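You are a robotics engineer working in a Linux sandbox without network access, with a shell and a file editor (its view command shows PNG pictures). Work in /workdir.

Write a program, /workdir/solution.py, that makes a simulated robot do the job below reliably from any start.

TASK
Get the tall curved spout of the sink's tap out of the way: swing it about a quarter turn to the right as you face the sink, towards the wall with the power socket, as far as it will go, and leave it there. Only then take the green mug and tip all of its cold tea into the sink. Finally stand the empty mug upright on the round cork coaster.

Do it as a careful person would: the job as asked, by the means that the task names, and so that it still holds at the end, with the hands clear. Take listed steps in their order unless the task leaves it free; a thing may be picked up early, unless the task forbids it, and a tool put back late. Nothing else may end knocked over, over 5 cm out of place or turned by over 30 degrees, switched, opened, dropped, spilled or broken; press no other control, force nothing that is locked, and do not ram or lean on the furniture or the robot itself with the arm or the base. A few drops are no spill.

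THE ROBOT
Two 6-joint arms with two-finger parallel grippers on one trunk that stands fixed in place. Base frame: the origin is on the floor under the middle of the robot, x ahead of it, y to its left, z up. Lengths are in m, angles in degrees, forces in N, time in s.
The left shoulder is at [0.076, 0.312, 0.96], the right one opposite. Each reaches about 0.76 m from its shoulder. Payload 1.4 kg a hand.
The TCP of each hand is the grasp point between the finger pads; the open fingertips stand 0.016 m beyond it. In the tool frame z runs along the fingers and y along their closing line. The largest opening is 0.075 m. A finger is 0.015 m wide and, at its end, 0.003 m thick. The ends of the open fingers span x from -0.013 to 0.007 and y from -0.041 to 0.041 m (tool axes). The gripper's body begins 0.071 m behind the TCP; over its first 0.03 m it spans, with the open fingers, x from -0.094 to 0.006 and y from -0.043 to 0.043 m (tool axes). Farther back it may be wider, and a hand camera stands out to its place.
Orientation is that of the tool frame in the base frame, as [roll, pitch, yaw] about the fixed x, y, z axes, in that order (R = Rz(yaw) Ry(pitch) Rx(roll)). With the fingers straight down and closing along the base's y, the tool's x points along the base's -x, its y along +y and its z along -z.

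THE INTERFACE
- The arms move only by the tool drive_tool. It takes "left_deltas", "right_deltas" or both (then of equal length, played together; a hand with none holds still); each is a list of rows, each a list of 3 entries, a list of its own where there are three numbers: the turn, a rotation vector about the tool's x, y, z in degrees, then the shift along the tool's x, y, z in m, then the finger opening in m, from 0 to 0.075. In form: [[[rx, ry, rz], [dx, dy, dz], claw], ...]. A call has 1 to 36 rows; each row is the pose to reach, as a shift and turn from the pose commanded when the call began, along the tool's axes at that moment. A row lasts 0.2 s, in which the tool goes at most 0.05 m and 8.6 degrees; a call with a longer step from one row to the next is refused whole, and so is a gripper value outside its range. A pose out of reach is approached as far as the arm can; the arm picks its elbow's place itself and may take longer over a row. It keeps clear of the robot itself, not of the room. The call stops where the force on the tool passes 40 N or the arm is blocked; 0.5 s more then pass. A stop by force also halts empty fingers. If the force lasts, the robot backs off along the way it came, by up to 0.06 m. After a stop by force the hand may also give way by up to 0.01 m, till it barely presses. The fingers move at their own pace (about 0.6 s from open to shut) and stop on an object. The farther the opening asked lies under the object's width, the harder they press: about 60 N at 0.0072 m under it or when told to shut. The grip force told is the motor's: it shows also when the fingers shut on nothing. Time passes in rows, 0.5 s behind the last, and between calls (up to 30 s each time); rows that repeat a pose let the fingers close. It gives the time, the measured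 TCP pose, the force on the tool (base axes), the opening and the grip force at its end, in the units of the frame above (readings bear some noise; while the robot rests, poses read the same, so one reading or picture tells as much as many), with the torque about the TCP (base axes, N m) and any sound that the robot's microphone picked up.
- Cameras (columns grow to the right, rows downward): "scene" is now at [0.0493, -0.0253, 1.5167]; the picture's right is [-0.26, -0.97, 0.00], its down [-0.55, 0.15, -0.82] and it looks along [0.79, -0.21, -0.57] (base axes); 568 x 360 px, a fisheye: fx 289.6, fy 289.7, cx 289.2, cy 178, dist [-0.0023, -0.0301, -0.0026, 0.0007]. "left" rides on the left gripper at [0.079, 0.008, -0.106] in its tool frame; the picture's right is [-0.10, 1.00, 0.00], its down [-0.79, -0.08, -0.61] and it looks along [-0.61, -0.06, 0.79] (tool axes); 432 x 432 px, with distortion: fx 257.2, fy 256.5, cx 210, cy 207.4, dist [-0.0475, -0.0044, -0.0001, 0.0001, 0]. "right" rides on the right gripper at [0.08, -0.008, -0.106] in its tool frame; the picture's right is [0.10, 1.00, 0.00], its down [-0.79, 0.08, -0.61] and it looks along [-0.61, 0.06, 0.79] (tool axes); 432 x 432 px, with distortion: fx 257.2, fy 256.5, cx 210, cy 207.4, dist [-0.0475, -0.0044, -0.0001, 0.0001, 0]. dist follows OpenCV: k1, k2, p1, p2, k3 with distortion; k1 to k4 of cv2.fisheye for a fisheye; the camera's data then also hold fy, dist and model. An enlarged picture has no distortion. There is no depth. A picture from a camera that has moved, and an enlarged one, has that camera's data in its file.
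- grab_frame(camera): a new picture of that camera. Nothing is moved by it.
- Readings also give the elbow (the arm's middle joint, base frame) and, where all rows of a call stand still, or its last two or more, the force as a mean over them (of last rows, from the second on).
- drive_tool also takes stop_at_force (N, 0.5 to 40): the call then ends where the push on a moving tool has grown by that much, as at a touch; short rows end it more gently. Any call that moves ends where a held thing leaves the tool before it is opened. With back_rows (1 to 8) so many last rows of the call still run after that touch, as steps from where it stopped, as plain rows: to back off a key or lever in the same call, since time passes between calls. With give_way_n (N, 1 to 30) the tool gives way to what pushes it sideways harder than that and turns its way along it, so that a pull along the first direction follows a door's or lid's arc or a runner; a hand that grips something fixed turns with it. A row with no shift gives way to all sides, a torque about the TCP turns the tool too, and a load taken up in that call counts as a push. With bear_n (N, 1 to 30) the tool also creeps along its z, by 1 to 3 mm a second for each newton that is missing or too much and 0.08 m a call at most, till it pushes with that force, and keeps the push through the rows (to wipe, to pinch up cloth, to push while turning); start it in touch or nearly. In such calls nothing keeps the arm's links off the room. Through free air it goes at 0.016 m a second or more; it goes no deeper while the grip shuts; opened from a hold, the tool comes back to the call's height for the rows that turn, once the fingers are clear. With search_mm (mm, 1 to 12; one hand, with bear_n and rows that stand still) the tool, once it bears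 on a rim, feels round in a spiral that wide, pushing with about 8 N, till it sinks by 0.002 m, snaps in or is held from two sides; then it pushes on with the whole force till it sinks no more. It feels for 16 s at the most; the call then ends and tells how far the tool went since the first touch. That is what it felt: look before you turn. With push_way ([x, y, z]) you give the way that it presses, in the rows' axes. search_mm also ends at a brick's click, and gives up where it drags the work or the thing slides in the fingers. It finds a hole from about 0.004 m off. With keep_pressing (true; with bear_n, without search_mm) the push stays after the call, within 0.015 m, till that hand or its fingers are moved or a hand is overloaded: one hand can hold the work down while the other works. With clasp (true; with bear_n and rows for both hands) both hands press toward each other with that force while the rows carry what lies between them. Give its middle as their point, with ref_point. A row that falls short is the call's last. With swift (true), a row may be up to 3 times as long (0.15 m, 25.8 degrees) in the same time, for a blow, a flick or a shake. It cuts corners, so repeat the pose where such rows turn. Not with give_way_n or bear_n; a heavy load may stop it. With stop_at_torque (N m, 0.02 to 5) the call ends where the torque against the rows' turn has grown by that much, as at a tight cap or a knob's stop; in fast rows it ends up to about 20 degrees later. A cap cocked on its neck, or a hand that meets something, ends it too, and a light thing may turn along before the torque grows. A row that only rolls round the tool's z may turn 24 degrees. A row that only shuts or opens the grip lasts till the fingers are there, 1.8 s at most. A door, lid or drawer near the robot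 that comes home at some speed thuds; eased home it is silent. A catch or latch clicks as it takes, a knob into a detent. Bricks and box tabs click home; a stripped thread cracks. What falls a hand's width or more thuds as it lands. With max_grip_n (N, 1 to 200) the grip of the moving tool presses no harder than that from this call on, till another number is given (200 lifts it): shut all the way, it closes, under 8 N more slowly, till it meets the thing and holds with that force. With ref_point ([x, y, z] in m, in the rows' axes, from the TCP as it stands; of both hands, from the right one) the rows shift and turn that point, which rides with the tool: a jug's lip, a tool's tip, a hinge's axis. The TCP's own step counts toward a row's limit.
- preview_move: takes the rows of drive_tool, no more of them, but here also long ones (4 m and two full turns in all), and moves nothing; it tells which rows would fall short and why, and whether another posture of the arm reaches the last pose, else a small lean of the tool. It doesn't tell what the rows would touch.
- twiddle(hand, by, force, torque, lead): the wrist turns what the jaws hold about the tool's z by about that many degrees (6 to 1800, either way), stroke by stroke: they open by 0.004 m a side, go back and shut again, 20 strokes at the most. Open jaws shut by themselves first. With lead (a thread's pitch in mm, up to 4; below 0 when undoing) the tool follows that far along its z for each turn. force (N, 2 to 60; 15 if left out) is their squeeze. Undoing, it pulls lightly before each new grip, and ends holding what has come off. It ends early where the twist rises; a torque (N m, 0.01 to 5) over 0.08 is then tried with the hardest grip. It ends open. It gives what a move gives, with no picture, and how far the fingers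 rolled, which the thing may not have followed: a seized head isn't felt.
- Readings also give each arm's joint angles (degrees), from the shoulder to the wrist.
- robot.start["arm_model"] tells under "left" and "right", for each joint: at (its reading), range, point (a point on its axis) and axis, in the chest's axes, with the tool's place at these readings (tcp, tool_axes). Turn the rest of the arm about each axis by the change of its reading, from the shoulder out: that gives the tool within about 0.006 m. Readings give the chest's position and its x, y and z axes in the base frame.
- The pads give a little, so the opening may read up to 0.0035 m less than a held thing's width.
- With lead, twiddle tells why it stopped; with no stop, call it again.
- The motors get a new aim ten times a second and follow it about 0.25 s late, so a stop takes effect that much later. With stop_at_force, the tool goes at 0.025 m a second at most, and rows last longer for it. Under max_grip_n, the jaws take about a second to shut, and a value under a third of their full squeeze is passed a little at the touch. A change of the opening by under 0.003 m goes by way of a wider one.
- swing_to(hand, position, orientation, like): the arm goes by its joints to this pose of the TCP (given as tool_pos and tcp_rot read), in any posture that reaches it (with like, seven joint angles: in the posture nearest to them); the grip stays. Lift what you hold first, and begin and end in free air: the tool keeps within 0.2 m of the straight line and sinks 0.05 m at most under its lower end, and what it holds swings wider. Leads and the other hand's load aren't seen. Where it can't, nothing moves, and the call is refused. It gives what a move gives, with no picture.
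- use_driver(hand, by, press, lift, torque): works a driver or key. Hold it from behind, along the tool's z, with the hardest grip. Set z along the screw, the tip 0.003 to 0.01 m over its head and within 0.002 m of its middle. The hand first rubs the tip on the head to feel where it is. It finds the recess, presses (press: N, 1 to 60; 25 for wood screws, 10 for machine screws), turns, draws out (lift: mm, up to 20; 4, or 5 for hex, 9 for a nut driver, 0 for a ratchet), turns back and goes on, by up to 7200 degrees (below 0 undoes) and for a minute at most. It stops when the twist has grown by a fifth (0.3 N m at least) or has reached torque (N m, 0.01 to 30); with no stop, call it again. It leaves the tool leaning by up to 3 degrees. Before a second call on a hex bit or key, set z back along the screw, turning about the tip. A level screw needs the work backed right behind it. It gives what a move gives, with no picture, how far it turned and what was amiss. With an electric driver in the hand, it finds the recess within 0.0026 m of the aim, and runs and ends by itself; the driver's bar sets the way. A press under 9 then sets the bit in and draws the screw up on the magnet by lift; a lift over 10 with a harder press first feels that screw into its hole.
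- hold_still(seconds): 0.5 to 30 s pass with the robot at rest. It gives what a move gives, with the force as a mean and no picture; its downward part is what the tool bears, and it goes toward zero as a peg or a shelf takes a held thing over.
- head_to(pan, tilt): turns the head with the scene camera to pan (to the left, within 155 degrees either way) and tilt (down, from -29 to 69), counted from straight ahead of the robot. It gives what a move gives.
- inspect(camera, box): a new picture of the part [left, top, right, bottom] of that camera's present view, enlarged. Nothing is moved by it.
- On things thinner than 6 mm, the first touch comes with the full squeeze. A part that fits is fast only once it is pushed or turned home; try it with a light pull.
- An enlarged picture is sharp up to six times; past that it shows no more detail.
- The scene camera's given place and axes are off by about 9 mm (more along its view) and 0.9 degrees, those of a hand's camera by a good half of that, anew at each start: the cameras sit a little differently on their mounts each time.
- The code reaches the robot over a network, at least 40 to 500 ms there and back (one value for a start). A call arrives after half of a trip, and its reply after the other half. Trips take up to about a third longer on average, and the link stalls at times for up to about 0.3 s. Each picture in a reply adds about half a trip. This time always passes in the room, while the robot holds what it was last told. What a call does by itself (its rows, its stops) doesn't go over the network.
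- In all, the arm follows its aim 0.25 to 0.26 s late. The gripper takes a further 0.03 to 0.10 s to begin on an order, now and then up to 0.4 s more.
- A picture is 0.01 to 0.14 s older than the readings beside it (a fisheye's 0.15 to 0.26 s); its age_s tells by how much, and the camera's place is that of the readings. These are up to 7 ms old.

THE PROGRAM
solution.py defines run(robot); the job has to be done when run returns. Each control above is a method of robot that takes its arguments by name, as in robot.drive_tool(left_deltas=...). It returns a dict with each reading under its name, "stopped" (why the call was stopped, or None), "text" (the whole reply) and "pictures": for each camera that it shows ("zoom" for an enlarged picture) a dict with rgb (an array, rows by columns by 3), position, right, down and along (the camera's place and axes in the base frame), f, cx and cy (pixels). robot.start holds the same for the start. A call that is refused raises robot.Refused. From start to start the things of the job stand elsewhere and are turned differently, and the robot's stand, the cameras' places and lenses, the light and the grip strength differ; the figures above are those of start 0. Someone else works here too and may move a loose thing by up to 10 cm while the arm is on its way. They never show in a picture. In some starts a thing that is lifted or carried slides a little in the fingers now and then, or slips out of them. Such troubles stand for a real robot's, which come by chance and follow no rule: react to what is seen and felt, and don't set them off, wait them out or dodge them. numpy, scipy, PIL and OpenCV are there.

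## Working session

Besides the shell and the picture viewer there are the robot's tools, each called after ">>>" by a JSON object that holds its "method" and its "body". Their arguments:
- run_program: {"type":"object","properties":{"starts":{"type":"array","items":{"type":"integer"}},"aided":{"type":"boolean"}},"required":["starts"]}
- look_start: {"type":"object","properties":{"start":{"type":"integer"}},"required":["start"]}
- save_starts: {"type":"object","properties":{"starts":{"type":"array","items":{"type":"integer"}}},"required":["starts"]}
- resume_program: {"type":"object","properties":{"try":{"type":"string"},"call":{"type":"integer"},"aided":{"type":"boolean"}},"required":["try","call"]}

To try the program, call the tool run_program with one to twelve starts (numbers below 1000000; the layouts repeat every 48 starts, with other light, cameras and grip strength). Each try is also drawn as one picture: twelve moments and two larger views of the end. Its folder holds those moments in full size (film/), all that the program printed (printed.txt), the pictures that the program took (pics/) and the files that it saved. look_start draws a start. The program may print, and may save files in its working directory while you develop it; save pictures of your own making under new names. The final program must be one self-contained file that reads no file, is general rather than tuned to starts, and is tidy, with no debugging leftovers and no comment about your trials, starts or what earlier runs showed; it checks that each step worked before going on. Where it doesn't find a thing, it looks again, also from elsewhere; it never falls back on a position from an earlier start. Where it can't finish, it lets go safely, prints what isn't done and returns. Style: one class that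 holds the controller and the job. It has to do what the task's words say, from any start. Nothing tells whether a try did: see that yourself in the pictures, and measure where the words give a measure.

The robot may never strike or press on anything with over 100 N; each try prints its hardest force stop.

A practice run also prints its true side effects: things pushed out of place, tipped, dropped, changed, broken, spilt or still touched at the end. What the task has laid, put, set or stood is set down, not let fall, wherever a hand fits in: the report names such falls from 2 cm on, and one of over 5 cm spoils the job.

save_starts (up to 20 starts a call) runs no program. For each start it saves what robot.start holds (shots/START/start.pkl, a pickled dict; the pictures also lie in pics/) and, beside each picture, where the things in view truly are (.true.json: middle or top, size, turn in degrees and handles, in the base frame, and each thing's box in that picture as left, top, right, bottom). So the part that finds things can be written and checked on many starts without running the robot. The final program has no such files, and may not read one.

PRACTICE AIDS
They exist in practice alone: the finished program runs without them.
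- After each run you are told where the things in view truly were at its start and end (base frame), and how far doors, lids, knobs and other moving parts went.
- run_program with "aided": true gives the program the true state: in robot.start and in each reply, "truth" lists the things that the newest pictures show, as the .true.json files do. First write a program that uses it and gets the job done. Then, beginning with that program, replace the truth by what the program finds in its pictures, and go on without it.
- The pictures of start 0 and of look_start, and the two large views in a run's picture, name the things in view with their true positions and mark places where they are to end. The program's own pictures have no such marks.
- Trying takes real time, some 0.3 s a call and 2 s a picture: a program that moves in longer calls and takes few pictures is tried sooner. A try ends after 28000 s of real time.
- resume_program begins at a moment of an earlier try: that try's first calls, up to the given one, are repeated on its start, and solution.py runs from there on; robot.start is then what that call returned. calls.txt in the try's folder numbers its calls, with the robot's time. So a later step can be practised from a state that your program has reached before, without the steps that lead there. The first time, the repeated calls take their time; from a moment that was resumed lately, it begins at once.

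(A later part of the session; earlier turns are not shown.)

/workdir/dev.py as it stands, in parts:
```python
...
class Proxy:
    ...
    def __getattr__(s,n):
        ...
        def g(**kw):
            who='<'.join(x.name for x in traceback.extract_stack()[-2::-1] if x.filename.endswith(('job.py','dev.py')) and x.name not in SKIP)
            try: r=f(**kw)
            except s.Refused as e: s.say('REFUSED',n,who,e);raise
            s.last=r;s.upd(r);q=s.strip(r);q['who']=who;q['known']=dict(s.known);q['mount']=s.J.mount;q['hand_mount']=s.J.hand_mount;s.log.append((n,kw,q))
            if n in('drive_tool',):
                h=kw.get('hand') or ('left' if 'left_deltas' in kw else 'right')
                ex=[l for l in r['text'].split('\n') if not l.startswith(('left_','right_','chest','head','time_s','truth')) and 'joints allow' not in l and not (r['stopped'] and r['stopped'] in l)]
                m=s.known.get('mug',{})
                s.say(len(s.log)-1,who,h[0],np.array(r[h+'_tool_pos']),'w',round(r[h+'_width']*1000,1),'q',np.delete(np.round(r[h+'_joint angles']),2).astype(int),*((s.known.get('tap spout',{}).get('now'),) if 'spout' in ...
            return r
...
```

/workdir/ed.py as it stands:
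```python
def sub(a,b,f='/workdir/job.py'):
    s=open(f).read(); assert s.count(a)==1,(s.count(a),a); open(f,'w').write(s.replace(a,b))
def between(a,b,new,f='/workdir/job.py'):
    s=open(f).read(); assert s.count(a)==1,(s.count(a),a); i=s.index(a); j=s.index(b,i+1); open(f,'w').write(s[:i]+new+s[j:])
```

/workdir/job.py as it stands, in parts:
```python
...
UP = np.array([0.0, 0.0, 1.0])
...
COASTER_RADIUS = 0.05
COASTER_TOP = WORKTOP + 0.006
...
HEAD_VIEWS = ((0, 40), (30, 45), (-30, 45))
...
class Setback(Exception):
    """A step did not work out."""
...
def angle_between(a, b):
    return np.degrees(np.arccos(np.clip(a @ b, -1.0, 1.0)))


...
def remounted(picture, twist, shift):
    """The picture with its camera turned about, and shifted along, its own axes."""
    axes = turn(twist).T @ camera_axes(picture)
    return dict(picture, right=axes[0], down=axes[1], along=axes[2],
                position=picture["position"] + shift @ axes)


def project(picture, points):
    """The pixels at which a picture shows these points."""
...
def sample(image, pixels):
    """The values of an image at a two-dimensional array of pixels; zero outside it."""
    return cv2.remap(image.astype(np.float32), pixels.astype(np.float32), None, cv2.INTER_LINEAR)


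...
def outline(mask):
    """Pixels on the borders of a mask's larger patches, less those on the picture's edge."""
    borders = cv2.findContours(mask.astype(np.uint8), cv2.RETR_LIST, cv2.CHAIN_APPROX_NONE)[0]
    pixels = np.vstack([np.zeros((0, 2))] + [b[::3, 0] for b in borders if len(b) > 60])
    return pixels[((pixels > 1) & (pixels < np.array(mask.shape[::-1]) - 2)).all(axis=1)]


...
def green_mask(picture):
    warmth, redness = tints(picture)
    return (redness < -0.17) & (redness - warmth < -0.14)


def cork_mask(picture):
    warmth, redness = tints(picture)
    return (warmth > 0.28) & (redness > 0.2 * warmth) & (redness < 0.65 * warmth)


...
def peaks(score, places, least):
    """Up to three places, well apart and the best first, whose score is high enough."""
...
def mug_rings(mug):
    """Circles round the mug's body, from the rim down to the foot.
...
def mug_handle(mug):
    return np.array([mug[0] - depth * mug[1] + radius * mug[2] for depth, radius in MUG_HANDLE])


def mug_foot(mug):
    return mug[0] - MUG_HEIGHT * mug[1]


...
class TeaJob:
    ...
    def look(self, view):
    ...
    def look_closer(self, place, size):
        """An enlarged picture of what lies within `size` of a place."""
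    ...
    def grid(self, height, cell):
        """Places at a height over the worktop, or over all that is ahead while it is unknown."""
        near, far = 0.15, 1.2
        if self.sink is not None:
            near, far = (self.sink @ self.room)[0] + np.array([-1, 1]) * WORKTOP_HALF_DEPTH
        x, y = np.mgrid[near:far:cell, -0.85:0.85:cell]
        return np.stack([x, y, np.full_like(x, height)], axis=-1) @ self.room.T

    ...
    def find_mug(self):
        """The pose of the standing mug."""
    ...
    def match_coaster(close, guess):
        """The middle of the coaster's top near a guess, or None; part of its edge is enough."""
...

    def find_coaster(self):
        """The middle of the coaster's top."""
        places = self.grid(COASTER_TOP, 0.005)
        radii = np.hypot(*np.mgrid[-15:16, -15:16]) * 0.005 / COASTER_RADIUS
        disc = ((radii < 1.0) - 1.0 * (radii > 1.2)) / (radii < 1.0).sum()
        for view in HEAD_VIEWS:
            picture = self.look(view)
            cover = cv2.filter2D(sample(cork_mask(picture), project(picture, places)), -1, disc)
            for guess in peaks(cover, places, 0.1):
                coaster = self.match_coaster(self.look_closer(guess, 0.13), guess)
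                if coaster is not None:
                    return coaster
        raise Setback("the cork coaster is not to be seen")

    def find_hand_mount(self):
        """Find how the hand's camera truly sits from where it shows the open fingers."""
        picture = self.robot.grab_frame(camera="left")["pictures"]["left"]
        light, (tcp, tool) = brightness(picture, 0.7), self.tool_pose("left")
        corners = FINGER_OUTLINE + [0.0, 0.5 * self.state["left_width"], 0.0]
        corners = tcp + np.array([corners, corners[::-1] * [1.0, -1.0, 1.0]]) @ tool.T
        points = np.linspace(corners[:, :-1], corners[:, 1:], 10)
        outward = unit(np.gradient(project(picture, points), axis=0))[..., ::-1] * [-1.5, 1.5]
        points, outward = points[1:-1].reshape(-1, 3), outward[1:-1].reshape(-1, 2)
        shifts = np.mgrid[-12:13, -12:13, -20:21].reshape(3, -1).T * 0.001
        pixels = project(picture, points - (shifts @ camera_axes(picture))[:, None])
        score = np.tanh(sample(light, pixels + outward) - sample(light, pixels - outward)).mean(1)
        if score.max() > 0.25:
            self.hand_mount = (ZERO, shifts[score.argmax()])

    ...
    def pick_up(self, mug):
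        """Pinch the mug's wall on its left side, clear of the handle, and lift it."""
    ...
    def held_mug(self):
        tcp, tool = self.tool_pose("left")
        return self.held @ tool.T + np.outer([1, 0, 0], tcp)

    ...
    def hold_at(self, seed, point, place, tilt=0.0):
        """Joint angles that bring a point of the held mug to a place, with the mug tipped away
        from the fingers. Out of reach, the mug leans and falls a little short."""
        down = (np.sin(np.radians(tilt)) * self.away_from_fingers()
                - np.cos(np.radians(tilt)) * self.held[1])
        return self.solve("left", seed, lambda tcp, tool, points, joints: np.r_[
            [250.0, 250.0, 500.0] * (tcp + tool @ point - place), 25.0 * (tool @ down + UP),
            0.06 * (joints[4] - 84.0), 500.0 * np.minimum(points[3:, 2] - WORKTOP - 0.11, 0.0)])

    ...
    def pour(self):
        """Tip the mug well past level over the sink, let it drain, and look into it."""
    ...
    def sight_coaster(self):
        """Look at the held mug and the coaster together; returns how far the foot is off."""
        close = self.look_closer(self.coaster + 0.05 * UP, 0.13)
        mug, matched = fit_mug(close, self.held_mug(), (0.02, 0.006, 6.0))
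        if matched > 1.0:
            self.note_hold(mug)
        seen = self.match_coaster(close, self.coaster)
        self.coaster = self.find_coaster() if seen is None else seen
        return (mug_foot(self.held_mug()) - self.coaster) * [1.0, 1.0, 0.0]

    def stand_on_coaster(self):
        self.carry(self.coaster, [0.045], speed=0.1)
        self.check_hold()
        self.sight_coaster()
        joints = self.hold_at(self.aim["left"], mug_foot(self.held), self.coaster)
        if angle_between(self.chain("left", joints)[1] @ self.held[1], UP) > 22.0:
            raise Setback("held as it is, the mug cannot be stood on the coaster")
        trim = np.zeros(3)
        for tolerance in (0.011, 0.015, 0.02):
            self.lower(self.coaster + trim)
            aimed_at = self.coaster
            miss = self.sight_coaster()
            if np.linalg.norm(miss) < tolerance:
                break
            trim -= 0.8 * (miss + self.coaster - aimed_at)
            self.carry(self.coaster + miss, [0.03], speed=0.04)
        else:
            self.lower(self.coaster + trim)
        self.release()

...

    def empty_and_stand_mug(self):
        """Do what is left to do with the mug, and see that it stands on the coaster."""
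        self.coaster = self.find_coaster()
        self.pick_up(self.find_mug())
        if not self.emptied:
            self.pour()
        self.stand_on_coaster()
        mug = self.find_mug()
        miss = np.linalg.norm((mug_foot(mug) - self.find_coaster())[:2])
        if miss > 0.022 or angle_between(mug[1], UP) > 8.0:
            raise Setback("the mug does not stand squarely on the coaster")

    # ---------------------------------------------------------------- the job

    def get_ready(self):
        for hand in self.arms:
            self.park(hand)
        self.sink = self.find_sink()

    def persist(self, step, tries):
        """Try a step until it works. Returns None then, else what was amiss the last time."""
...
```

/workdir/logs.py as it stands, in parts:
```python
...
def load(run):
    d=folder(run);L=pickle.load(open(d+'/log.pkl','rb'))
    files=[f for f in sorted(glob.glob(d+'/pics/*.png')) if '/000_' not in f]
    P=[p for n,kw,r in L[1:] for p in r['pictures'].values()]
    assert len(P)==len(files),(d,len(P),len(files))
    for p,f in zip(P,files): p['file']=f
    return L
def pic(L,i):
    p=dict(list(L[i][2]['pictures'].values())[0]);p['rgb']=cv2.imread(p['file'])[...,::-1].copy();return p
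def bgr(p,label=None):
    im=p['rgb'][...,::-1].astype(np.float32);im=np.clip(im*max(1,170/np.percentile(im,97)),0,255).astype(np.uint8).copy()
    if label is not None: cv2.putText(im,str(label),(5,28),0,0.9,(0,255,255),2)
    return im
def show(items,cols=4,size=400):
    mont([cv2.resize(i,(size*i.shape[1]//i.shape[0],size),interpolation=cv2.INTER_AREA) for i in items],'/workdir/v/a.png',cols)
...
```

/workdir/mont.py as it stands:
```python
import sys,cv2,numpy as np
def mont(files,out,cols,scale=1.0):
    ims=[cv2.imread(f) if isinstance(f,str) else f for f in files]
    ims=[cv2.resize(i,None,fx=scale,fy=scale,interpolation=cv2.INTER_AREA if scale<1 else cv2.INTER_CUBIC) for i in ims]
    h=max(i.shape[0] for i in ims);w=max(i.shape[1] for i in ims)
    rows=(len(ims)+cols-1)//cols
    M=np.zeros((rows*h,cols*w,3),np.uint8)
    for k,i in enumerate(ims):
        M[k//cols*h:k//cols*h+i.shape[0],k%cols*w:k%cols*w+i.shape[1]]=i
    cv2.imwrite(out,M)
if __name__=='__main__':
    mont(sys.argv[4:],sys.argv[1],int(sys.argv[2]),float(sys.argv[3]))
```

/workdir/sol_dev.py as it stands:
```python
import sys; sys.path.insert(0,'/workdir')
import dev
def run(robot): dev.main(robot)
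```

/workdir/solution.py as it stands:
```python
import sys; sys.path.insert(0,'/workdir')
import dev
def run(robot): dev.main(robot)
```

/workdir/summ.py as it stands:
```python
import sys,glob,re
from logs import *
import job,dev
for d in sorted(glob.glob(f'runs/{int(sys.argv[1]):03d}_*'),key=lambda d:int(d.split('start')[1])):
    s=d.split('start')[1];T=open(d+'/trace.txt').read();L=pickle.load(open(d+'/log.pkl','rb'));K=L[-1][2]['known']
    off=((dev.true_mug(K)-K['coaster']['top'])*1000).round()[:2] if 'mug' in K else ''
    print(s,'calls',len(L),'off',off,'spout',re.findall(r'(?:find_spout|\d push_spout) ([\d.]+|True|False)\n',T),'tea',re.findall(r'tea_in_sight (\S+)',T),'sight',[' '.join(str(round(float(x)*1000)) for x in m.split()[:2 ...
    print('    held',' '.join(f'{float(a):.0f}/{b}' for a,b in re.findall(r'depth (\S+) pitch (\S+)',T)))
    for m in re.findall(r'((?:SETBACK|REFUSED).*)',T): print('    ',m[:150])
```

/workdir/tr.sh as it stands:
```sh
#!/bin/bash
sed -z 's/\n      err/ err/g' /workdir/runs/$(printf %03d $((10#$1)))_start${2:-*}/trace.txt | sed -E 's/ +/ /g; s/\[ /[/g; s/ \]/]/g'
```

```bash
cd /workdir && python3 - <<'E'
from ed import *
sub("""        from the fingers. Out of reach, the mug leans and falls a little short.\"\"\"""","""        from the fingers. At the end of the arm's reach, the mug leans to get there.\"\"\"""")
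sub("[250.0, 250.0, 500.0] * (tcp + tool @ point - place)","500.0 * (tcp + tool @ point - place)")
between("    def find_coaster(self):","    def find_hand_mount",'''    def find_coaster(self, mug):
        """The middle of the coaster's top. If it is nowhere in sight, it may be under the mug."""
        places = self.grid(COASTER_TOP, 0.005)
        radii = np.hypot(*np.mgrid[-15:16, -15:16]) * 0.005 / COASTER_RADIUS
        disc = ((radii < 1.0) - 1.0 * (radii > 1.2)) / (radii < 1.0).sum()
        last_seen = [] if self.coaster is None else [self.coaster]
        for view in HEAD_VIEWS:
            picture = self.look(view)
            cover = cv2.filter2D(sample(cork_mask(picture), project(picture, places)), -1, disc)
            for guess in last_seen + peaks(cover, places, 0.1):
                coaster = self.match_coaster(self.look_closer(guess, 0.13), guess)
                if coaster is not None:
                    return coaster
            if last_seen and np.linalg.norm(mug_foot(mug) - self.coaster) < COASTER_RADIUS:
                return self.coaster
        raise Setback("the cork coaster is not to be seen")

''')
sub("self.coaster = self.find_coaster() if seen is None else seen","self.coaster = self.find_coaster(self.held_mug()) if seen is None else seen")
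sub("@ self.held[1], UP) > 22.0","@ self.held[1], UP) > 24.0")
between("    def empty_and_stand_mug(self):","    # ---------------------------------------------------------------- the job",'''    def mug_to_be_fetched(self):
        """The mug's pose, or None once it stands empty and upright on the coaster."""
        mug = self.find_mug()
        self.coaster = self.find_coaster(mug)
        miss = np.linalg.norm((mug_foot(mug) - self.coaster)[:2])
        return None if self.emptied and miss < 0.02 and angle_between(mug[1], UP) < 8.0 else mug

    def empty_and_stand_mug(self):
        """Do what is left to do with the mug, and see that it stands on the coaster."""
        mug = self.mug_to_be_fetched()
        if mug is None:
            return
        self.pick_up(mug)
        if not self.emptied:
            self.pour()
        self.stand_on_coaster()
        if self.mug_to_be_fetched() is not None:
            raise Setback("the mug does not stand squarely on the coaster")

''')
s=open('dev.py').read().replace("'joints allow' not in l and","'joints allow' not in l and 'stops so far' not in l and");open('dev.py','w').write(s)
E
python3 -c "import job"; cmp sol_dev.py solution.py
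```

```text
(no output)
```

>>> {"method": "run_program", "body": {"starts": [20,9,22,14,12,16], "aided": true}}

```text
start 20: the program ran to its end; ended at 313 s after 191 calls; force stops 0; side effects: spilled 3 ml or g; something was spilt; picture: runs/016_start20/film.png
truly, at the start (base frame, m): tap spout middle [0.861, 0.013, 1.182], turned to -30.0 degrees (shut 0.0, open 60.0); mug middle [0.497, 0.406, 0.957], turned -177.0 degrees; sink bowl middle [0.695, -0.026, 0.752], turned -90.0 degrees; coaster top [0.774, 0.36, 0.916], turned 91.0 degrees; sponge middle [0.498, 0.53, 0.926]; mug middle [0.538, -0.59, 0.957], turned -120.0 degrees; kitchen scale tare button middle [0.492, 0.675, 0.929], slid to -0.0 (shut 0.0, open 0.002)
truly, at the end (base frame, m): tap spout middle [0.889, -0.093, 1.182], turned to 60.0 degrees (shut 0.0, open 60.0); mug middle [0.786, 0.367, 0.963], turned -157.0 degrees; sink bowl middle [0.695, -0.026, 0.752], turned -90.0 degrees; coaster top [0.775, 0.36, 0.916], turned 91.0 degrees; sponge middle [0.498, 0.53, 0.926]; mug middle [0.538, -0.59, 0.957], turned -120.0 degrees; teapot lid middle [0.557, -0.794, 1.039], turned -100.0 degrees; kitchen scale middle [0.578, 0.73, 0.919], turned -90.0 degrees; teapot middle [0.558, -0.79, 0.969], turned -100.0 degrees
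truly, parts that move: tap spout turns from 0 (shut) to 60 (open) degrees: -30 at the start, -30 to 60 on the way, 60 at the end; kitchen scale tare button slides from 0 (shut) to 2 (open) mm: -0 at the start, -0 to -0 on the way, -0 at the end; tap lever turns from 0 (shut) to 40 (open) degrees: -0 at the start, -0 to -0 on the way, -0 at the end; top service counter drawer slides from 0 (shut) to 475 (open) mm: 0 at the start, 0 to 0 on the way, 0 at the end; second service counter drawer slides from 0 (shut) to 475 (open) mm: 0 at the start, 0 to 0 on the way, 0 at the end
Not done: standing the mug (the fingers do not get round the mug's wall).

start 9: the program ran to its end; ended at 151 s after 71 calls; force stops 0; side effects: none; picture: runs/016_start9/film.png
truly, at the start (base frame, m): tap spout middle [0.861, -0.187, 1.182], turned to -30.0 degrees (shut 0.0, open 60.0); mug middle [0.463, 0.185, 0.957], turned 130.0 degrees; sink bowl middle [0.695, -0.226, 0.752], turned -90.0 degrees; coaster top [0.653, 0.112, 0.916], turned 83.0 degrees; sponge middle [0.498, 0.33, 0.926]; kitchen scale tare button middle [0.492, 0.475, 0.929], slid to -0.0 (shut 0.0, open 0.002); kitchen scale middle [0.578, 0.53, 0.919], turned -90.0 degrees; top service counter drawer middle [0.625, 0.443, 0.779], slid to 0.0 (shut 0.0, open 0.475); coaster middle [0.653, 0.112, 0.913], turned 83.0 degrees; tumbler middle [0.721, 0.32, 0.956], turned -90.0 degrees; second service counter drawer middle [0.625, 0.443, 0.635], slid to 0.0 (shut 0.0, open 0.475)
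truly, at the end (base frame, m): tap spout middle [0.883, -0.289, 1.182], turned to 54.9 degrees (shut 0.0, open 60.0); mug middle [0.463, 0.185, 0.957], turned 130.0 degrees; sink bowl middle [0.695, -0.226, 0.752], turned -90.0 degrees; coaster top [0.653, 0.112, 0.916], turned 83.0 degrees; kitchen scale tare button middle [0.492, 0.475, 0.929], slid to -0.0 (shut 0.0, open 0.002); sponge middle [0.498, 0.33, 0.926]; kitchen scale middle [0.578, 0.53, 0.919], turned -90.0 degrees; mug middle [0.538, -0.79, 0.957], turned -120.0 degrees
truly, parts that move: tap spout turns from 0 (shut) to 60 (open) degrees: -30 at the start, -30 to 54.9 on the way, 54.9 at the end; kitchen scale tare button slides from 0 (shut) to 2 (open) mm: -0 at the start, -0 to -0 on the way, -0 at the end; top service counter drawer slides from 0 (shut) to 475 (open) mm: 0 at the start, 0 to 0 on the way, 0 at the end; second service counter drawer slides from 0 (shut) to 475 (open) mm: 0 at the start, 0 to 0 on the way, 0 at the end; tap lever turns from 0 (shut) to 40 (open) degrees: -0 at the start, -0 to -0 on the way, -0 at the end
Not done: swinging the spout, emptying and standing the mug (the spout has not come to its stop).

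start 22: the program ran to its end; ended at 197 s after 99 calls; force stops 0; side effects: none; picture: runs/016_start22/film.png
truly, at the start (base frame, m): tap spout middle [0.811, -0.037, 1.182], turned to -30.0 degrees (shut 0.0, open 60.0); mug middle [0.418, 0.243, 0.957], turned -97.0 degrees; sink bowl middle [0.644, -0.076, 0.752], turned -90.0 degrees; coaster top [0.676, 0.307, 0.916], turned 77.0 degrees; sponge middle [0.448, 0.48, 0.926]; kitchen scale middle [0.528, 0.68, 0.919], turned -90.0 degrees; tap lever middle [0.878, -0.135, 0.982], turned to -0.0 degrees (shut 0.0, open 40.0); top service counter drawer middle [0.575, 0.593, 0.779], slid to 0.0 (shut 0.0, open 0.475); mug middle [0.488, -0.64, 0.957], turned -120.0 degrees
truly, at the end (base frame, m): tap spout middle [0.839, -0.143, 1.182], turned to 60.0 degrees (shut 0.0, open 60.0); mug middle [0.691, 0.292, 0.963], turned -58.0 degrees; sink bowl middle [0.644, -0.076, 0.752], turned -90.0 degrees; coaster top [0.678, 0.307, 0.916], turned 77.0 degrees; sponge middle [0.448, 0.48, 0.926]; mug middle [0.488, -0.64, 0.957], turned -120.0 degrees; kitchen scale middle [0.528, 0.68, 0.919], turned -90.0 degrees; teapot lid middle [0.507, -0.844, 1.039], turned -100.0 degrees; teapot middle [0.508, -0.84, 0.969], turned -100.0 degrees
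truly, parts that move: tap spout turns from 0 (shut) to 60 (open) degrees: -30 at the start, -30 to 60 on the way, 60 at the end; tap lever turns from 0 (shut) to 40 (open) degrees: -0 at the start, -0 to -0 on the way, -0 at the end; top service counter drawer slides from 0 (shut) to 475 (open) mm: 0 at the start, 0 to 0 on the way, 0 at the end; kitchen scale tare button slides from 0 (shut) to 2 (open) mm: -0 at the start, -0 to -0 on the way, -0 at the end

start 14: the program ran to its end; ended at 155 s after 99 calls; force stops 0; side effects: none; picture: runs/016_start14/film.png
truly, at the start (base frame, m): tap spout middle [0.811, -0.037, 1.182], turned to -30.0 degrees (shut 0.0, open 60.0); mug middle [0.412, 0.306, 0.957], turned -132.0 degrees; sink bowl middle [0.644, -0.076, 0.752], turned -90.0 degrees; coaster top [0.745, 0.292, 0.916], turned -36.0 degrees; sponge middle [0.448, 0.48, 0.926]; kitchen scale middle [0.528, 0.68, 0.919], turned -90.0 degrees; tap lever middle [0.878, -0.135, 0.982], turned to -0.0 degrees (shut 0.0, open 40.0); mug middle [0.488, -0.64, 0.957], turned -120.0 degrees; top service counter drawer middle [0.575, 0.593, 0.779], slid to 0.0 (shut 0.0, open 0.475)
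truly, at the end (base frame, m): tap spout middle [0.839, -0.143, 1.182], turned to 60.0 degrees (shut 0.0, open 60.0); mug middle [0.737, 0.274, 0.963], turned -71.0 degrees; sink bowl middle [0.644, -0.076, 0.752], turned -90.0 degrees; coaster top [0.746, 0.292, 0.916], turned -36.0 degrees; sponge middle [0.448, 0.48, 0.926]; mug middle [0.488, -0.64, 0.957], turned -120.0 degrees; kitchen scale middle [0.528, 0.68, 0.919], turned -90.0 degrees; teapot lid middle [0.507, -0.844, 1.039], turned -100.0 degrees; teapot middle [0.508, -0.84, 0.969], turned -100.0 degrees
truly, parts that move: tap spout turns from 0 (shut) to 60 (open) degrees: -30 at the start, -30 to 60 on the way, 60 at the end; tap lever turns from 0 (shut) to 40 (open) degrees: -0 at the start, -0 to -0 on the way, -0 at the end; top service counter drawer slides from 0 (shut) to 475 (open) mm: 0 at the start, 0 to 0 on the way, 0 at the end; kitchen scale tare button slides from 0 (shut) to 2 (open) mm: -0 at the start, -0 to -0 on the way, -0 at the end; spray bottle trigger turns from 0 (shut) to 20 (open) degrees: -0 at the start, -0 to -0 on the way, -0 at the end

start 12: the program ran to its end; ended at 242 s after 154 calls; force stops 0; side effects: none; picture: runs/016_start12/film.png
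truly, at the start (base frame, m): tap spout middle [0.861, 0.013, 1.182], turned to -30.0 degrees (shut 0.0, open 60.0); mug middle [0.476, 0.401, 0.957], turned -162.0 degrees; sink bowl middle [0.695, -0.026, 0.752], turned -90.0 degrees; coaster top [0.713, 0.297, 0.916], turned -147.0 degrees; sponge middle [0.498, 0.53, 0.926]; mug middle [0.538, -0.59, 0.957], turned -120.0 degrees; coaster middle [0.713, 0.297, 0.913], turned -147.0 degrees
truly, at the end (base frame, m): tap spout middle [0.889, -0.093, 1.182], turned to 60.0 degrees (shut 0.0, open 60.0); mug middle [0.708, 0.276, 0.963], turned -75.0 degrees; sink bowl middle [0.695, -0.026, 0.752], turned -90.0 degrees; coaster top [0.713, 0.297, 0.916], turned -147.0 degrees; sponge middle [0.498, 0.53, 0.926]; mug middle [0.538, -0.59, 0.957], turned -120.0 degrees; teapot lid middle [0.557, -0.794, 1.039], turned -100.0 degrees; teapot middle [0.558, -0.79, 0.969], turned -100.0 degrees
truly, parts that move: tap spout turns from 0 (shut) to 60 (open) degrees: -30 at the start, -30 to 60 on the way, 60 at the end; kitchen scale tare button slides from 0 (shut) to 2 (open) mm: -0 at the start, -0 to -0 on the way, -0 at the end; tap lever turns from 0 (shut) to 40 (open) degrees: -0 at the start, -0 to -0 on the way, -0 at the end; top service counter drawer slides from 0 (shut) to 475 (open) mm: 0 at the start, 0 to 0 on the way, 0 at the end; second service counter drawer slides from 0 (shut) to 475 (open) mm: 0 at the start, 0 to 0 on the way, 0 at the end

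start 16: the program ran to its end; ended at 160 s after 75 calls; force stops 0; side effects: none; picture: runs/016_start16/film.png
truly, at the start (base frame, m): tap spout middle [0.861, 0.013, 1.182], turned to -30.0 degrees (shut 0.0, open 60.0); mug middle [0.511, 0.358, 0.957], turned 66.0 degrees; sink bowl middle [0.695, -0.026, 0.752], turned -90.0 degrees; coaster top [0.678, 0.4, 0.916], turned -75.0 degrees; sponge middle [0.498, 0.53, 0.926]; mug middle [0.538, -0.59, 0.957], turned -120.0 degrees; coaster middle [0.678, 0.4, 0.913], turned -75.0 degrees
truly, at the end (base frame, m): tap spout middle [0.889, -0.093, 1.182], turned to 60.0 degrees (shut 0.0, open 60.0); mug middle [0.683, 0.423, 0.963], turned 78.0 degrees; sink bowl middle [0.695, -0.026, 0.752], turned -90.0 degrees; coaster top [0.678, 0.4, 0.916], turned -75.0 degrees; sponge middle [0.498, 0.53, 0.926]; mug middle [0.538, -0.59, 0.957], turned -120.0 degrees; teapot lid middle [0.557, -0.794, 1.039], turned -100.0 degrees; teapot middle [0.558, -0.79, 0.969], turned -100.0 degrees; kitchen scale middle [0.578, 0.73, 0.919], turned -90.0 degrees
truly, parts that move: tap spout turns from 0 (shut) to 60 (open) degrees: -30 at the start, -30 to 60 on the way, 60 at the end; kitchen scale tare button slides from 0 (shut) to 2 (open) mm: -0 at the start, -0 to -0 on the way, -0 at the end; tap lever turns from 0 (shut) to 40 (open) degrees: -0 at the start, -0 to -0 on the way, -0 at the end; top service counter drawer slides from 0 (shut) to 475 (open) mm: 0 at the start, 0 to 0 on the way, 0 at the end; second service counter drawer slides from 0 (shut) to 475 (open) mm: 0 at the start, 0 to 0 on the way, 0 at the end
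```

```bash
cd /workdir && python3 summ.py 16; ./tr.sh 16 9 | grep -v "park" | cut -c1-150 | sed -n 1,32p
```

```text
9 calls 72 off [-178.   58.] spout ['150.0', 'False', '229.5', '229.5', 'False', '232.5', '232.5', 'False', '232.5', '232.5', 'False', '234.0'] tea [] sight []
    held 
     SETBACK the spout has not come to its stop
     SETBACK the spout has not come to its stop
     SETBACK the spout has not come to its stop
     SETBACK the spout has not come to its stop
12 calls 155 off [-10.  -3.] spout ['150.0', 'False', '178.5', 'True', '240.0'] tea ['0.0'] sight ['-1 -5', '4 3', '-1 2', '0 -1']
    held 16/34 17/35 18/42 17/38 17/41 17/39 18/40 18/43 17/45 21/50 18/57 17/57 16/58 13/58 19/37 20/40 19/40 18/40 18/40 17/41
     SETBACK the left arm stopped: stopped in row 10 (left hand): the held thing left the tool; the commanded pose is now the measured one
     SETBACK the mug is not in the fingers
     SETBACK the mug does not stand squarely on the coaster
14 calls 100 off [-15.  -0.] spout ['151.5', 'True', '241.5'] tea ['0.0'] sight ['-5 -7', '-1 2', '-7 -3', '-3 -1']
    held 16/33 16/33 16/36 15/48 17/49 16/49 17/50 17/50 16/51 14/27 14/31 14/36 13/36 16/36 18/37
     SETBACK the mug does not stand squarely on the coaster
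16 calls 76 off [1. 4.] spout ['151.5', 'False', '178.5', 'True', '240.0'] tea ['0.0'] sight ['-5 -12', '3 2']
    held 20/40 20/40 21/49 21/49 23/49 21/50 23/50 20/48 18/49
20 calls 192 off [28. 14.] spout ['148.5', 'False', '180.0', 'True', '240.0'] tea ['0.0'] sight ['-13 -9', '6 6']
    held 12/33 7/35 11/37 13/32 7/32 11/35 12/36 14/32 6/37 13/42 18/41 17/42
     SETBACK the left arm stopped: stopped in row 8 (left hand): the held thing left the tool; the commanded pose is now the measured one
     SETBACK the left arm stopped: out of reach
     SETBACK the fingers do not get round the mug's wall
     SETBACK the fingers do not get round the mug's wall
     SETBACK the fingers do not get round the mug's wall
     SETBACK the fingers do not get round the mug's wall
     SETBACK the fingers do not get round the mug's wall
22 calls 100 off [3. 1.] spout ['150.0', 'True', '240.0'] tea ['0.0'] sight ['-27 -13', '9 8', '0 -4']
    held 19/43 20/45 20/48 22/48 19/40 21/44 21/50 15/49 22/50 21/50 20/50 20/45 16/45 12/45
     SETBACK the left arm stopped: stopped in row 27 (left hand): the arm was blocked; the commanded pose is now the measured one
     SETBACK the left arm stopped: out of reach
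 10 find_sink [0.702 -0.229 0.91]
 12 find_spout 150.0
13 push_spout<swing_spout r [0.77 -0.068 1.146] w 0.0 q [18 63 36 -30 89 0] -30.0 err [-2 2 7]
14 push_spout<swing_spout r [0.816 -0.366 1.123] w 0.0 q [-6 71 28 -29 77 -32] 48.4 err [1 5 -2]
15 push_spout<swing_spout r [0.817 -0.374 1.118] w 0.0 q [-6 71 28 -28 75 -46] 48.4 err [1 2 -5]
16 push_spout<swing_spout r [0.817 -0.391 1.106] w 0.0 q [-7 71 29 -30 82 -30] 49.8 err [3 4 -16]
17 push_spout<swing_spout r [0.812 -0.412 1.116] w 0.0 q [-8 71 28 -30 96 22] 49.8 err [2 3 -7]
18 push_spout<swing_spout r [0.807 -0.43 1.128] w 0.0 q [-9 71 27 -29 101 32] 49.8 err [0 3 5]
19 push_spout<swing_spout r [0.805 -0.449 1.119] w 0.0 q [-10 70 29 -30 101 29] 49.8 err [2 3 -7]
20 push_spout<swing_spout r [0.799 -0.467 1.131] w 0.0 q [-12 70 28 -30 101 24] 49.8 err [0 3 3]
21 push_spout<swing_spout r [0.787 -0.455 1.133] w 0.0 q [-11 62 43 -37 101 23] 49.8 err [1 -1 -1]
22 push_spout<swing_spout r [0.658 -0.387 1.132] w 0.0 q [-5 28 103 -62 106 21] 49.8 err [3 -1 -7]
 24 push_spout False
 26 find_spout 229.5
SETBACK the spout has not come to its stop
 28 find_spout 229.5
29 push_spout<swing_spout r [0.808 -0.312 1.153] w 0.0 q [-2 66 33 -33 85 -2] 49.8 err [-6 1 19]
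30 push_spout<swing_spout r [0.814 -0.371 1.128] w 0.0 q [-6 70 29 -28 75 -46] 51.1 err [-1 5 5]
31 push_spout<swing_spout r [0.816 -0.38 1.119] w 0.0 q [-7 71 28 -29 80 -29] 52.0 err [2 14 -3]
32 push_spout<swing_spout r [0.813 -0.412 1.119] w 0.0 q [-8 72 26 -29 96 22] 53.3 err [2 2 -3]
33 push_spout<swing_spout r [0.811 -0.43 1.114] w 0.0 q [-9 72 27 -29 100 32] 53.3 err [3 4 -9]
34 push_spout<swing_spout r [0.805 -0.449 1.123] w 0.0 q [-10 71 27 -29 101 29] 53.3 err [2 3 -3]
35 push_spout<swing_spout r [0.8 -0.469 1.125] w 0.0 q [-12 71 26 -30 100 24] 53.3 err [2 1 -3]
36 push_spout<swing_spout r [0.79 -0.461 1.122] w 0.0 q [-11 64 42 -36 101 23] 53.3 err [2 -5 -6]
37 push_spout<swing_spout r [0.661 -0.389 1.127] w 0.0 q [-5 28 103 -63 107 21] 53.3 err [4 0 -7]
 39 push_spout False
 41 find_spout 232.5
SETBACK the spout has not come to its stop
 43 find_spout 232.5
44 push_spout<swing_spout r [0.809 -0.324 1.151] w 0.0 q [-3 67 31 -33 83 -3] 53.3 err [-6 -4 19]
45 push_spout<swing_spout r [0.815 -0.373 1.127] w 0.0 q [-7 70 28 -28 75 -46] 53.3 err [-1 2 4]
46 push_spout<swing_spout r [0.815 -0.387 1.117] w 0.0 q [-7 71 28 -29 81 -30] 53.8 err [1 7 -4]
```

```bash
cd /workdir && ./tr.sh 16 20 | grep -v "park\| fit " | cut -c1-130 | sed -n 1,100p
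```

```text
 10 find_sink [0.696 -0.022 0.91]
 12 find_spout 148.5
13 push_spout<swing_spout l [0.79 0.136 1.141] w 0.0 q [13 64 36 -33 93 1] -30.0 err [-3 2 4]
14 push_spout<swing_spout l [0.752 0.002 1.14] w 0.0 q [24 68 30 -30 92 0] -4.8 err [2 7 7]
15 push_spout<swing_spout l [0.743 0.012 1.138] w 0.0 q [23 61 44 -37 92 1] -4.5 err [2 -2 -2]
16 push_spout<swing_spout l [0.613 0.077 1.133] w 0.0 q [22 25 106 -63 91 1] -4.5 err [3 -2 -7]
 18 push_spout False
 20 find_spout 180.0
21 push_spout<swing_spout r [0.727 0.038 1.146] w 0.1 q [27 64 36 -31 88 0] -4.5 err [-1 -1 7]
22 push_spout<swing_spout r [0.804 -0.161 1.133] w 0.1 q [10 70 28 -29 77 -35] 51.6 err [-4 12 8]
23 push_spout<swing_spout r [0.809 -0.176 1.12] w 0.1 q [9 70 29 -30 91 7] 56.5 err [-2 16 -3]
24 push_spout<swing_spout r [0.811 -0.183 1.12] w 0.1 q [9 70 28 -29 96 27] 60.0 err [-3 29 -4]
25 push_spout<swing_spout r [0.811 -0.184 1.12] w 0.1 q [9 70 28 -29 97 28] 60.0 err [-4 46 -6]
26 push_spout<swing_spout r [0.811 -0.186 1.12] w 0.1 q [9 71 28 -30 96 24] 60.0 err [-4 63 -8]
27 push_spout<swing_spout r [0.799 -0.181 1.11] w 0.1 q [9 64 43 -36 96 24] 60.0 err [4 -1 -13]
28 push_spout<swing_spout r [0.651 -0.177 1.121] w 0.1 q [13 28 104 -62 100 22] 60.0 err [4 -2 -7]
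 30 push_spout True
 32 find_spout 240.0
 34 find_mug [0.514 0.406 1.005] lean[0. 1.] h-177 foot [0.513 0.405 0.91] true [0.516 0.407 0.957] -177.0
 36 match_coaster [0.771 0.359 0.916]
37 pick_up l [0.474 0.425 1.056] w 40.1 q [-15 -2 104 24 96 5] [0.516 0.407 0.957] 0 err [-1 0 1]
 39 find_hand_mount [-0.005 0.006 0.011]
41 close_in<pick_up l [0.509 0.442 1.027] w 40.1 q [-16 7 102 18 96 4] [0.516 0.407 0.957] 0 err [-4 -2 -2]
43 close_in<pick_up l [0.51 0.446 1.044] w 40.1 q [-16 7 98 21 96 4] [0.516 0.407 0.957] 0 err [0 -2 -3]
45 close_in<pick_up l [0.508 0.446 1.004] w 40.1 q [-16 6 109 8 96 4] [0.516 0.407 0.957] 0 err [1 -1 0]
47 set_fingers<pick_up l [0.508 0.446 1.005] w 12.2 q [-16 6 109 8 96 4] [0.522 0.409 0.958] 1 err [1 0 0]
 held ahead -11 left -32 depth 12.0 pitch 33 side -0
 held ahead -34 left -13 depth 7.4 pitch 35 side 2
49 pick_up l [0.507 0.446 1.042] w 11.8 q [-16 6 100 19 96 3] [0.519 0.409 0.993] 1 err [0 0 -12]
 held ahead -33 left -14 depth 11.0 pitch 37 side 1
51 tip<pour l [0.584 0.381 1.094] w 0.0 q [-8 16 80 23 94 2] [0.538 0.443 0.957] 0 stopped in row 8 (left hand): the held thing le
SETBACK the left arm stopped: stopped in row 8 (left hand): the held thing left the tool; the commanded pose is now the measured o
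52 set_fingers<release<let_go l [0.583 0.382 1.093] w 27.9 q [-8 16 80 23 94 2] [0.538 0.443 0.957] 0 err [0 1 -1]
53 release<let_go l [0.583 0.382 1.093] w 27.9 q [-8 16 80 23 94 2] [0.538 0.443 0.957] 0 err [0 1 -1]
54 release<let_go l [0.504 0.365 1.155] w 27.9 q [-7 0 84 35 95 3] [0.538 0.443 0.957] 0 err [2 2 1]
 58 find_mug [0.535 0.442 1.005] lean[0. 1.] h-174 foot [0.535 0.441 0.91] true [0.538 0.443 0.957] -172.0
 60 match_coaster [0.771 0.358 0.916]
61 pick_up l [0.494 0.46 1.06] w 40.0 q [-18 4 97 24 97 5] [0.538 0.443 0.957] 0 err [-2 1 4]
 63 find_hand_mount [-0.005 0.005 0.013]
65 close_in<pick_up l [0.531 0.479 1.027] w 40.0 q [-19 14 93 19 96 4] [0.538 0.443 0.957] 0 err [-4 -2 -2]
67 close_in<pick_up l [0.53 0.484 1.044] w 40.0 q [-20 14 89 22 96 4] [0.538 0.443 0.957] 0 err [0 -1 -4]
69 close_in<pick_up l [0.528 0.483 1.003] w 40.0 q [-20 13 102 8 96 4] [0.538 0.443 0.957] 0 err [0 0 -2]
71 set_fingers<pick_up l [0.529 0.483 1.003] w 13.2 q [-20 13 102 8 95 4] [0.542 0.446 0.958] 1 err [1 0 -1]
 held ahead -10 left -33 depth 12.9 pitch 32 side -1
 held ahead -23 left -19 depth 6.9 pitch 32 side 2
73 pick_up l [0.526 0.483 1.043] w 12.6 q [-20 12 93 19 96 4] [0.538 0.447 0.995] 1 err [-2 0 -12]
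 held ahead -20 left -21 depth 10.6 pitch 35 side 0
75 tip<pour l [0.648 0.147 1.053] w 12.6 q [14 41 48 36 85 -5] [0.633 0.122 1.008] 1 err [0 4 4]
 held ahead -18 left -25 depth 12.2 pitch 36 side -0
77 tip<pour l [0.688 0.099 1.042] w 12.9 q [20 42 61 12 84 -57] [0.687 0.107 0.981] 46 err [1 2 -16]
78 tip<pour l [0.623 0.052 1.099] w 12.8 q [23 37 103 -64 73 -114] [0.677 0.065 1.071] 117 err [3 -2 -1]
 held ahead -7 left -30 depth 14.5 pitch 32 side -1
81 tip<pour l [0.674 0.103 1.069] w 12.8 q [20 33 78 -6 84 -65] [0.684 0.11 1.009] 57 err [-3 -2 8]
 82 tea_in_sight 0.0
83 tip<pour l [0.638 0.155 1.042] w 9.2 q [13 34 64 25 84 -3] [0.631 0.121 0.991] 9 err [1 -2 -4]
 held ahead -6 left -31 depth 6.0 pitch 37 side 5
85 carry<stand_on_coaster l [0.742 0.386 1.061] w 9.1 q [-5 54 34 21 98 -1] [0.763 0.352 1.002] 22 err [-1 -2 15]
 held ahead -2 left -33 depth 13.3 pitch 42 side 1
 held ahead -25 left -44 depth 17.7 pitch 41 side 0
 87 match_coaster [0.769 0.358 0.916]
 87 sight_coaster [-0.013 -0.009 0.]
88 carry<lower<stand_on_coaster l [0.75 0.404 1.017] w 9.1 q [-6 58 34 19 105 13] [0.776 0.369 0.965] 21 err [3 -2 30]
89 lower<stand_on_coaster l [0.751 0.404 1.015] w 9.1 q [-6 59 34 19 105 14] [0.777 0.369 0.965] 21 err [5 -2 28]
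 held ahead -24 left -39 depth 17.4 pitch 42 side -1
 90 match_coaster [0.769 0.357 0.916]
 90 sight_coaster [0.006 0.006 0.]
91 set_fingers<release<stand_on_coaster l [0.753 0.404 1.015] w 28.0 q [-6 59 35 18 105 14] [0.78 0.37 0.965] 18 ['left hand out o
SETBACK the left arm stopped: out of reach
92 set_fingers<release<let_go l [0.753 0.405 1.01] w 28.0 q [-6 55 46 7 105 13] [0.777 0.369 0.965] 21 err [0 1 -6]
93 release<let_go l [0.748 0.405 1.007] w 28.0 q [-6 54 47 8 105 13] [0.774 0.368 0.965] 25 err [-5 0 -44]
94 release<let_go l [0.515 0.312 1.085] w 28.0 q [6 -3 109 8 116 18] [0.803 0.374 0.963] 0 err [-4 3 -26]
 98 find_mug [0.802 0.374 1.01] lean[-0. 0.] h0 foot [0.802 0.374 0.915] true [0.803 0.374 0.963] -157.0
 100 match_coaster [0.77 0.358 0.916]
101 pick_up l [0.747 0.398 1.058] w 40.1 q [-7 55 35 19 96 4] [0.803 0.374 0.963] 0 err [-1 1 6]
 103 find_hand_mount [-0.006 0.005 0.013]
105 close_in<pick_up l [0.756 0.4 1.055] w 40.1 q [-7 56 34 16 96 3] [0.803 0.374 0.963] 0 err [-2 -1 6]
107 close_in<pick_up l [0.757 0.401 1.05] w 40.1 q [-7 57 34 15 96 3] [0.803 0.374 0.963] 0 err [-1 -1 7]
109 close_in<pick_up l [0.756 0.401 1.048] w 40.1 q [-7 57 34 16 96 3] [0.803 0.374 0.963] 0 err [0 -1 7]
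SETBACK the fingers do not get round the mug's wall
111 set_fingers<release<let_go l [0.756 0.401 1.048] w 40.1 q [-7 57 34 16 96 3] [0.803 0.374 0.963] 0 err [0 -1 7]
112 release<let_go l [0.757 0.402 1.044] w 40.1 q [-7 57 35 16 96 3] [0.803 0.374 0.963] 0 err [1 -1 -7]
113 release<let_go l [0.51 0.344 1.111] w 40.1 q [-2 -7 110 5 101 5] [0.803 0.374 0.963] 0 err [3 1 -1]
 117 find_mug [0.802 0.375 1.01] lean[-0. 0.] h0 foot [0.802 0.374 0.915] true [0.803 0.374 0.963] -157.0
 119 match_coaster [0.77 0.358 0.916]
120 pick_up l [0.748 0.398 1.058] w 40.1 q [-7 55 35 18 96 3] [0.803 0.374 0.963] 0 err [-1 2 6]
 122 find_hand_mount [-0.005 0.005 0.012]
124 close_in<pick_up l [0.755 0.4 1.055] w 40.1 q [-7 56 34 17 96 4] [0.803 0.374 0.963] 0 err [-1 -1 5]
126 close_in<pick_up l [0.756 0.402 1.042] w 40.1 q [-7 57 35 16 96 4] [0.803 0.374 0.963] 0 err [-1 -1 -2]
128 close_in<pick_up l [0.755 0.402 1.042] w 40.1 q [-7 57 35 16 96 4] [0.803 0.374 0.963] 0 err [1 -2 -6]
SETBACK the fingers do not get round the mug's wall
130 set_fingers<release<let_go l [0.755 0.402 1.047] w 40.1 q [-7 57 34 16 96 4] [0.803 0.374 0.963] 0 err [1 -1 -1]
131 release<let_go l [0.754 0.402 1.049] w 40.1 q [-7 57 34 17 96 4] [0.803 0.374 0.963] 0 err [0 -1 -2]
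132 release<let_go l [0.51 0.346 1.11] w 40.1 q [-2 -8 111 4 100 5] [0.803 0.374 0.963] 0 err [3 2 -1]
 136 find_mug [0.802 0.374 1.01] lean[-0. 0.] h0 foot [0.802 0.374 0.915] true [0.803 0.374 0.963] -157.0
 138 match_coaster [0.77 0.358 0.916]
139 pick_up l [0.748 0.398 1.064] w 40.1 q [-7 55 34 19 96 3] [0.803 0.374 0.963] 0 err [-1 2 12]
 141 find_hand_mount [-0.005 0.005 0.012]
143 close_in<pick_up l [0.756 0.402 1.055] w 40.1 q [-7 57 34 16 96 3] [0.803 0.374 0.963] 0 err [-1 0 5]
145 close_in<pick_up l [0.756 0.401 1.041] w 40.1 q [-7 57 35 16 96 3] [0.803 0.374 0.963] 0 err [-1 -1 -2]
147 close_in<pick_up l [0.754 0.402 1.048] w 40.1 q [-7 57 34 17 96 3] [0.803 0.374 0.963] 0 err [0 -1 -1]
```

```bash
cd /workdir && cat > vf.py <<'E'
import sys,job
from logs import *
def mounted(L,i):
    p=pic(L,i);r=L[i][2]
    return job.remounted(p,*(r['hand_mount'] if 'left' in r['pictures'] else r['mount']))
def draw(im,p,m,col):
    for ring in job.mug_rings(m)[[0,2]]: cv2.polylines(im,[(job.project(p,ring)*8).astype(np.int32)],True,col,1,cv2.LINE_AA,3)
    cv2.polylines(im,[(job.project(p,job.mug_handle(m))*8).astype(np.int32)],False,col,1,cv2.LINE_AA,3)
if __name__=='__main__':
    L=load(sys.argv[1]);out=[]
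    for i in map(int,sys.argv[2:]):
        p=mounted(L,i);im=bgr(p,i)
        for x,y in job.outline(job.green_mask(p)).astype(int): im[y,x]=(0,255,255)
        for g,sl,f,m in L[i][2].get('fits',[])[-1:]:
            draw(im,p,g,(255,128,0));draw(im,p,f,(0,0,255));print(i,g[0],f[0],np.degrees(f[1][:2]).round(),round(m,2))
        out.append(im)
    show(out,4,432)
E
python3 vf.py 16:20 40 42 44 46 48 72 76 86
```

```text
40 [0.514 0.406 1.005] [0.519 0.411 1.001] [1. 0.] 1.63
42 [0.519 0.411 1.001] [0.512 0.412 1.017] [-1. -1.] 3.0
44 [0.512 0.412 1.017] [0.513 0.413 1.018] [-2. -0.] 2.41
46 [0.513 0.413 1.018] [0.511 0.412 1.016] [-0. -0.] 1.47
48 [0.511 0.412 1.016] [0.482 0.42  1.012] [-2.  1.] 1.26
72 [0.535 0.449 1.016] [0.517 0.456 1.011] [-0.  2.] 1.11
76 [0.622 0.134 1.064] [0.623 0.13  1.065] [-1. -0.] 1.79
86 [0.741 0.354 1.065] [0.742 0.352 1.07 ] [-21.  -7.] 1.8
```

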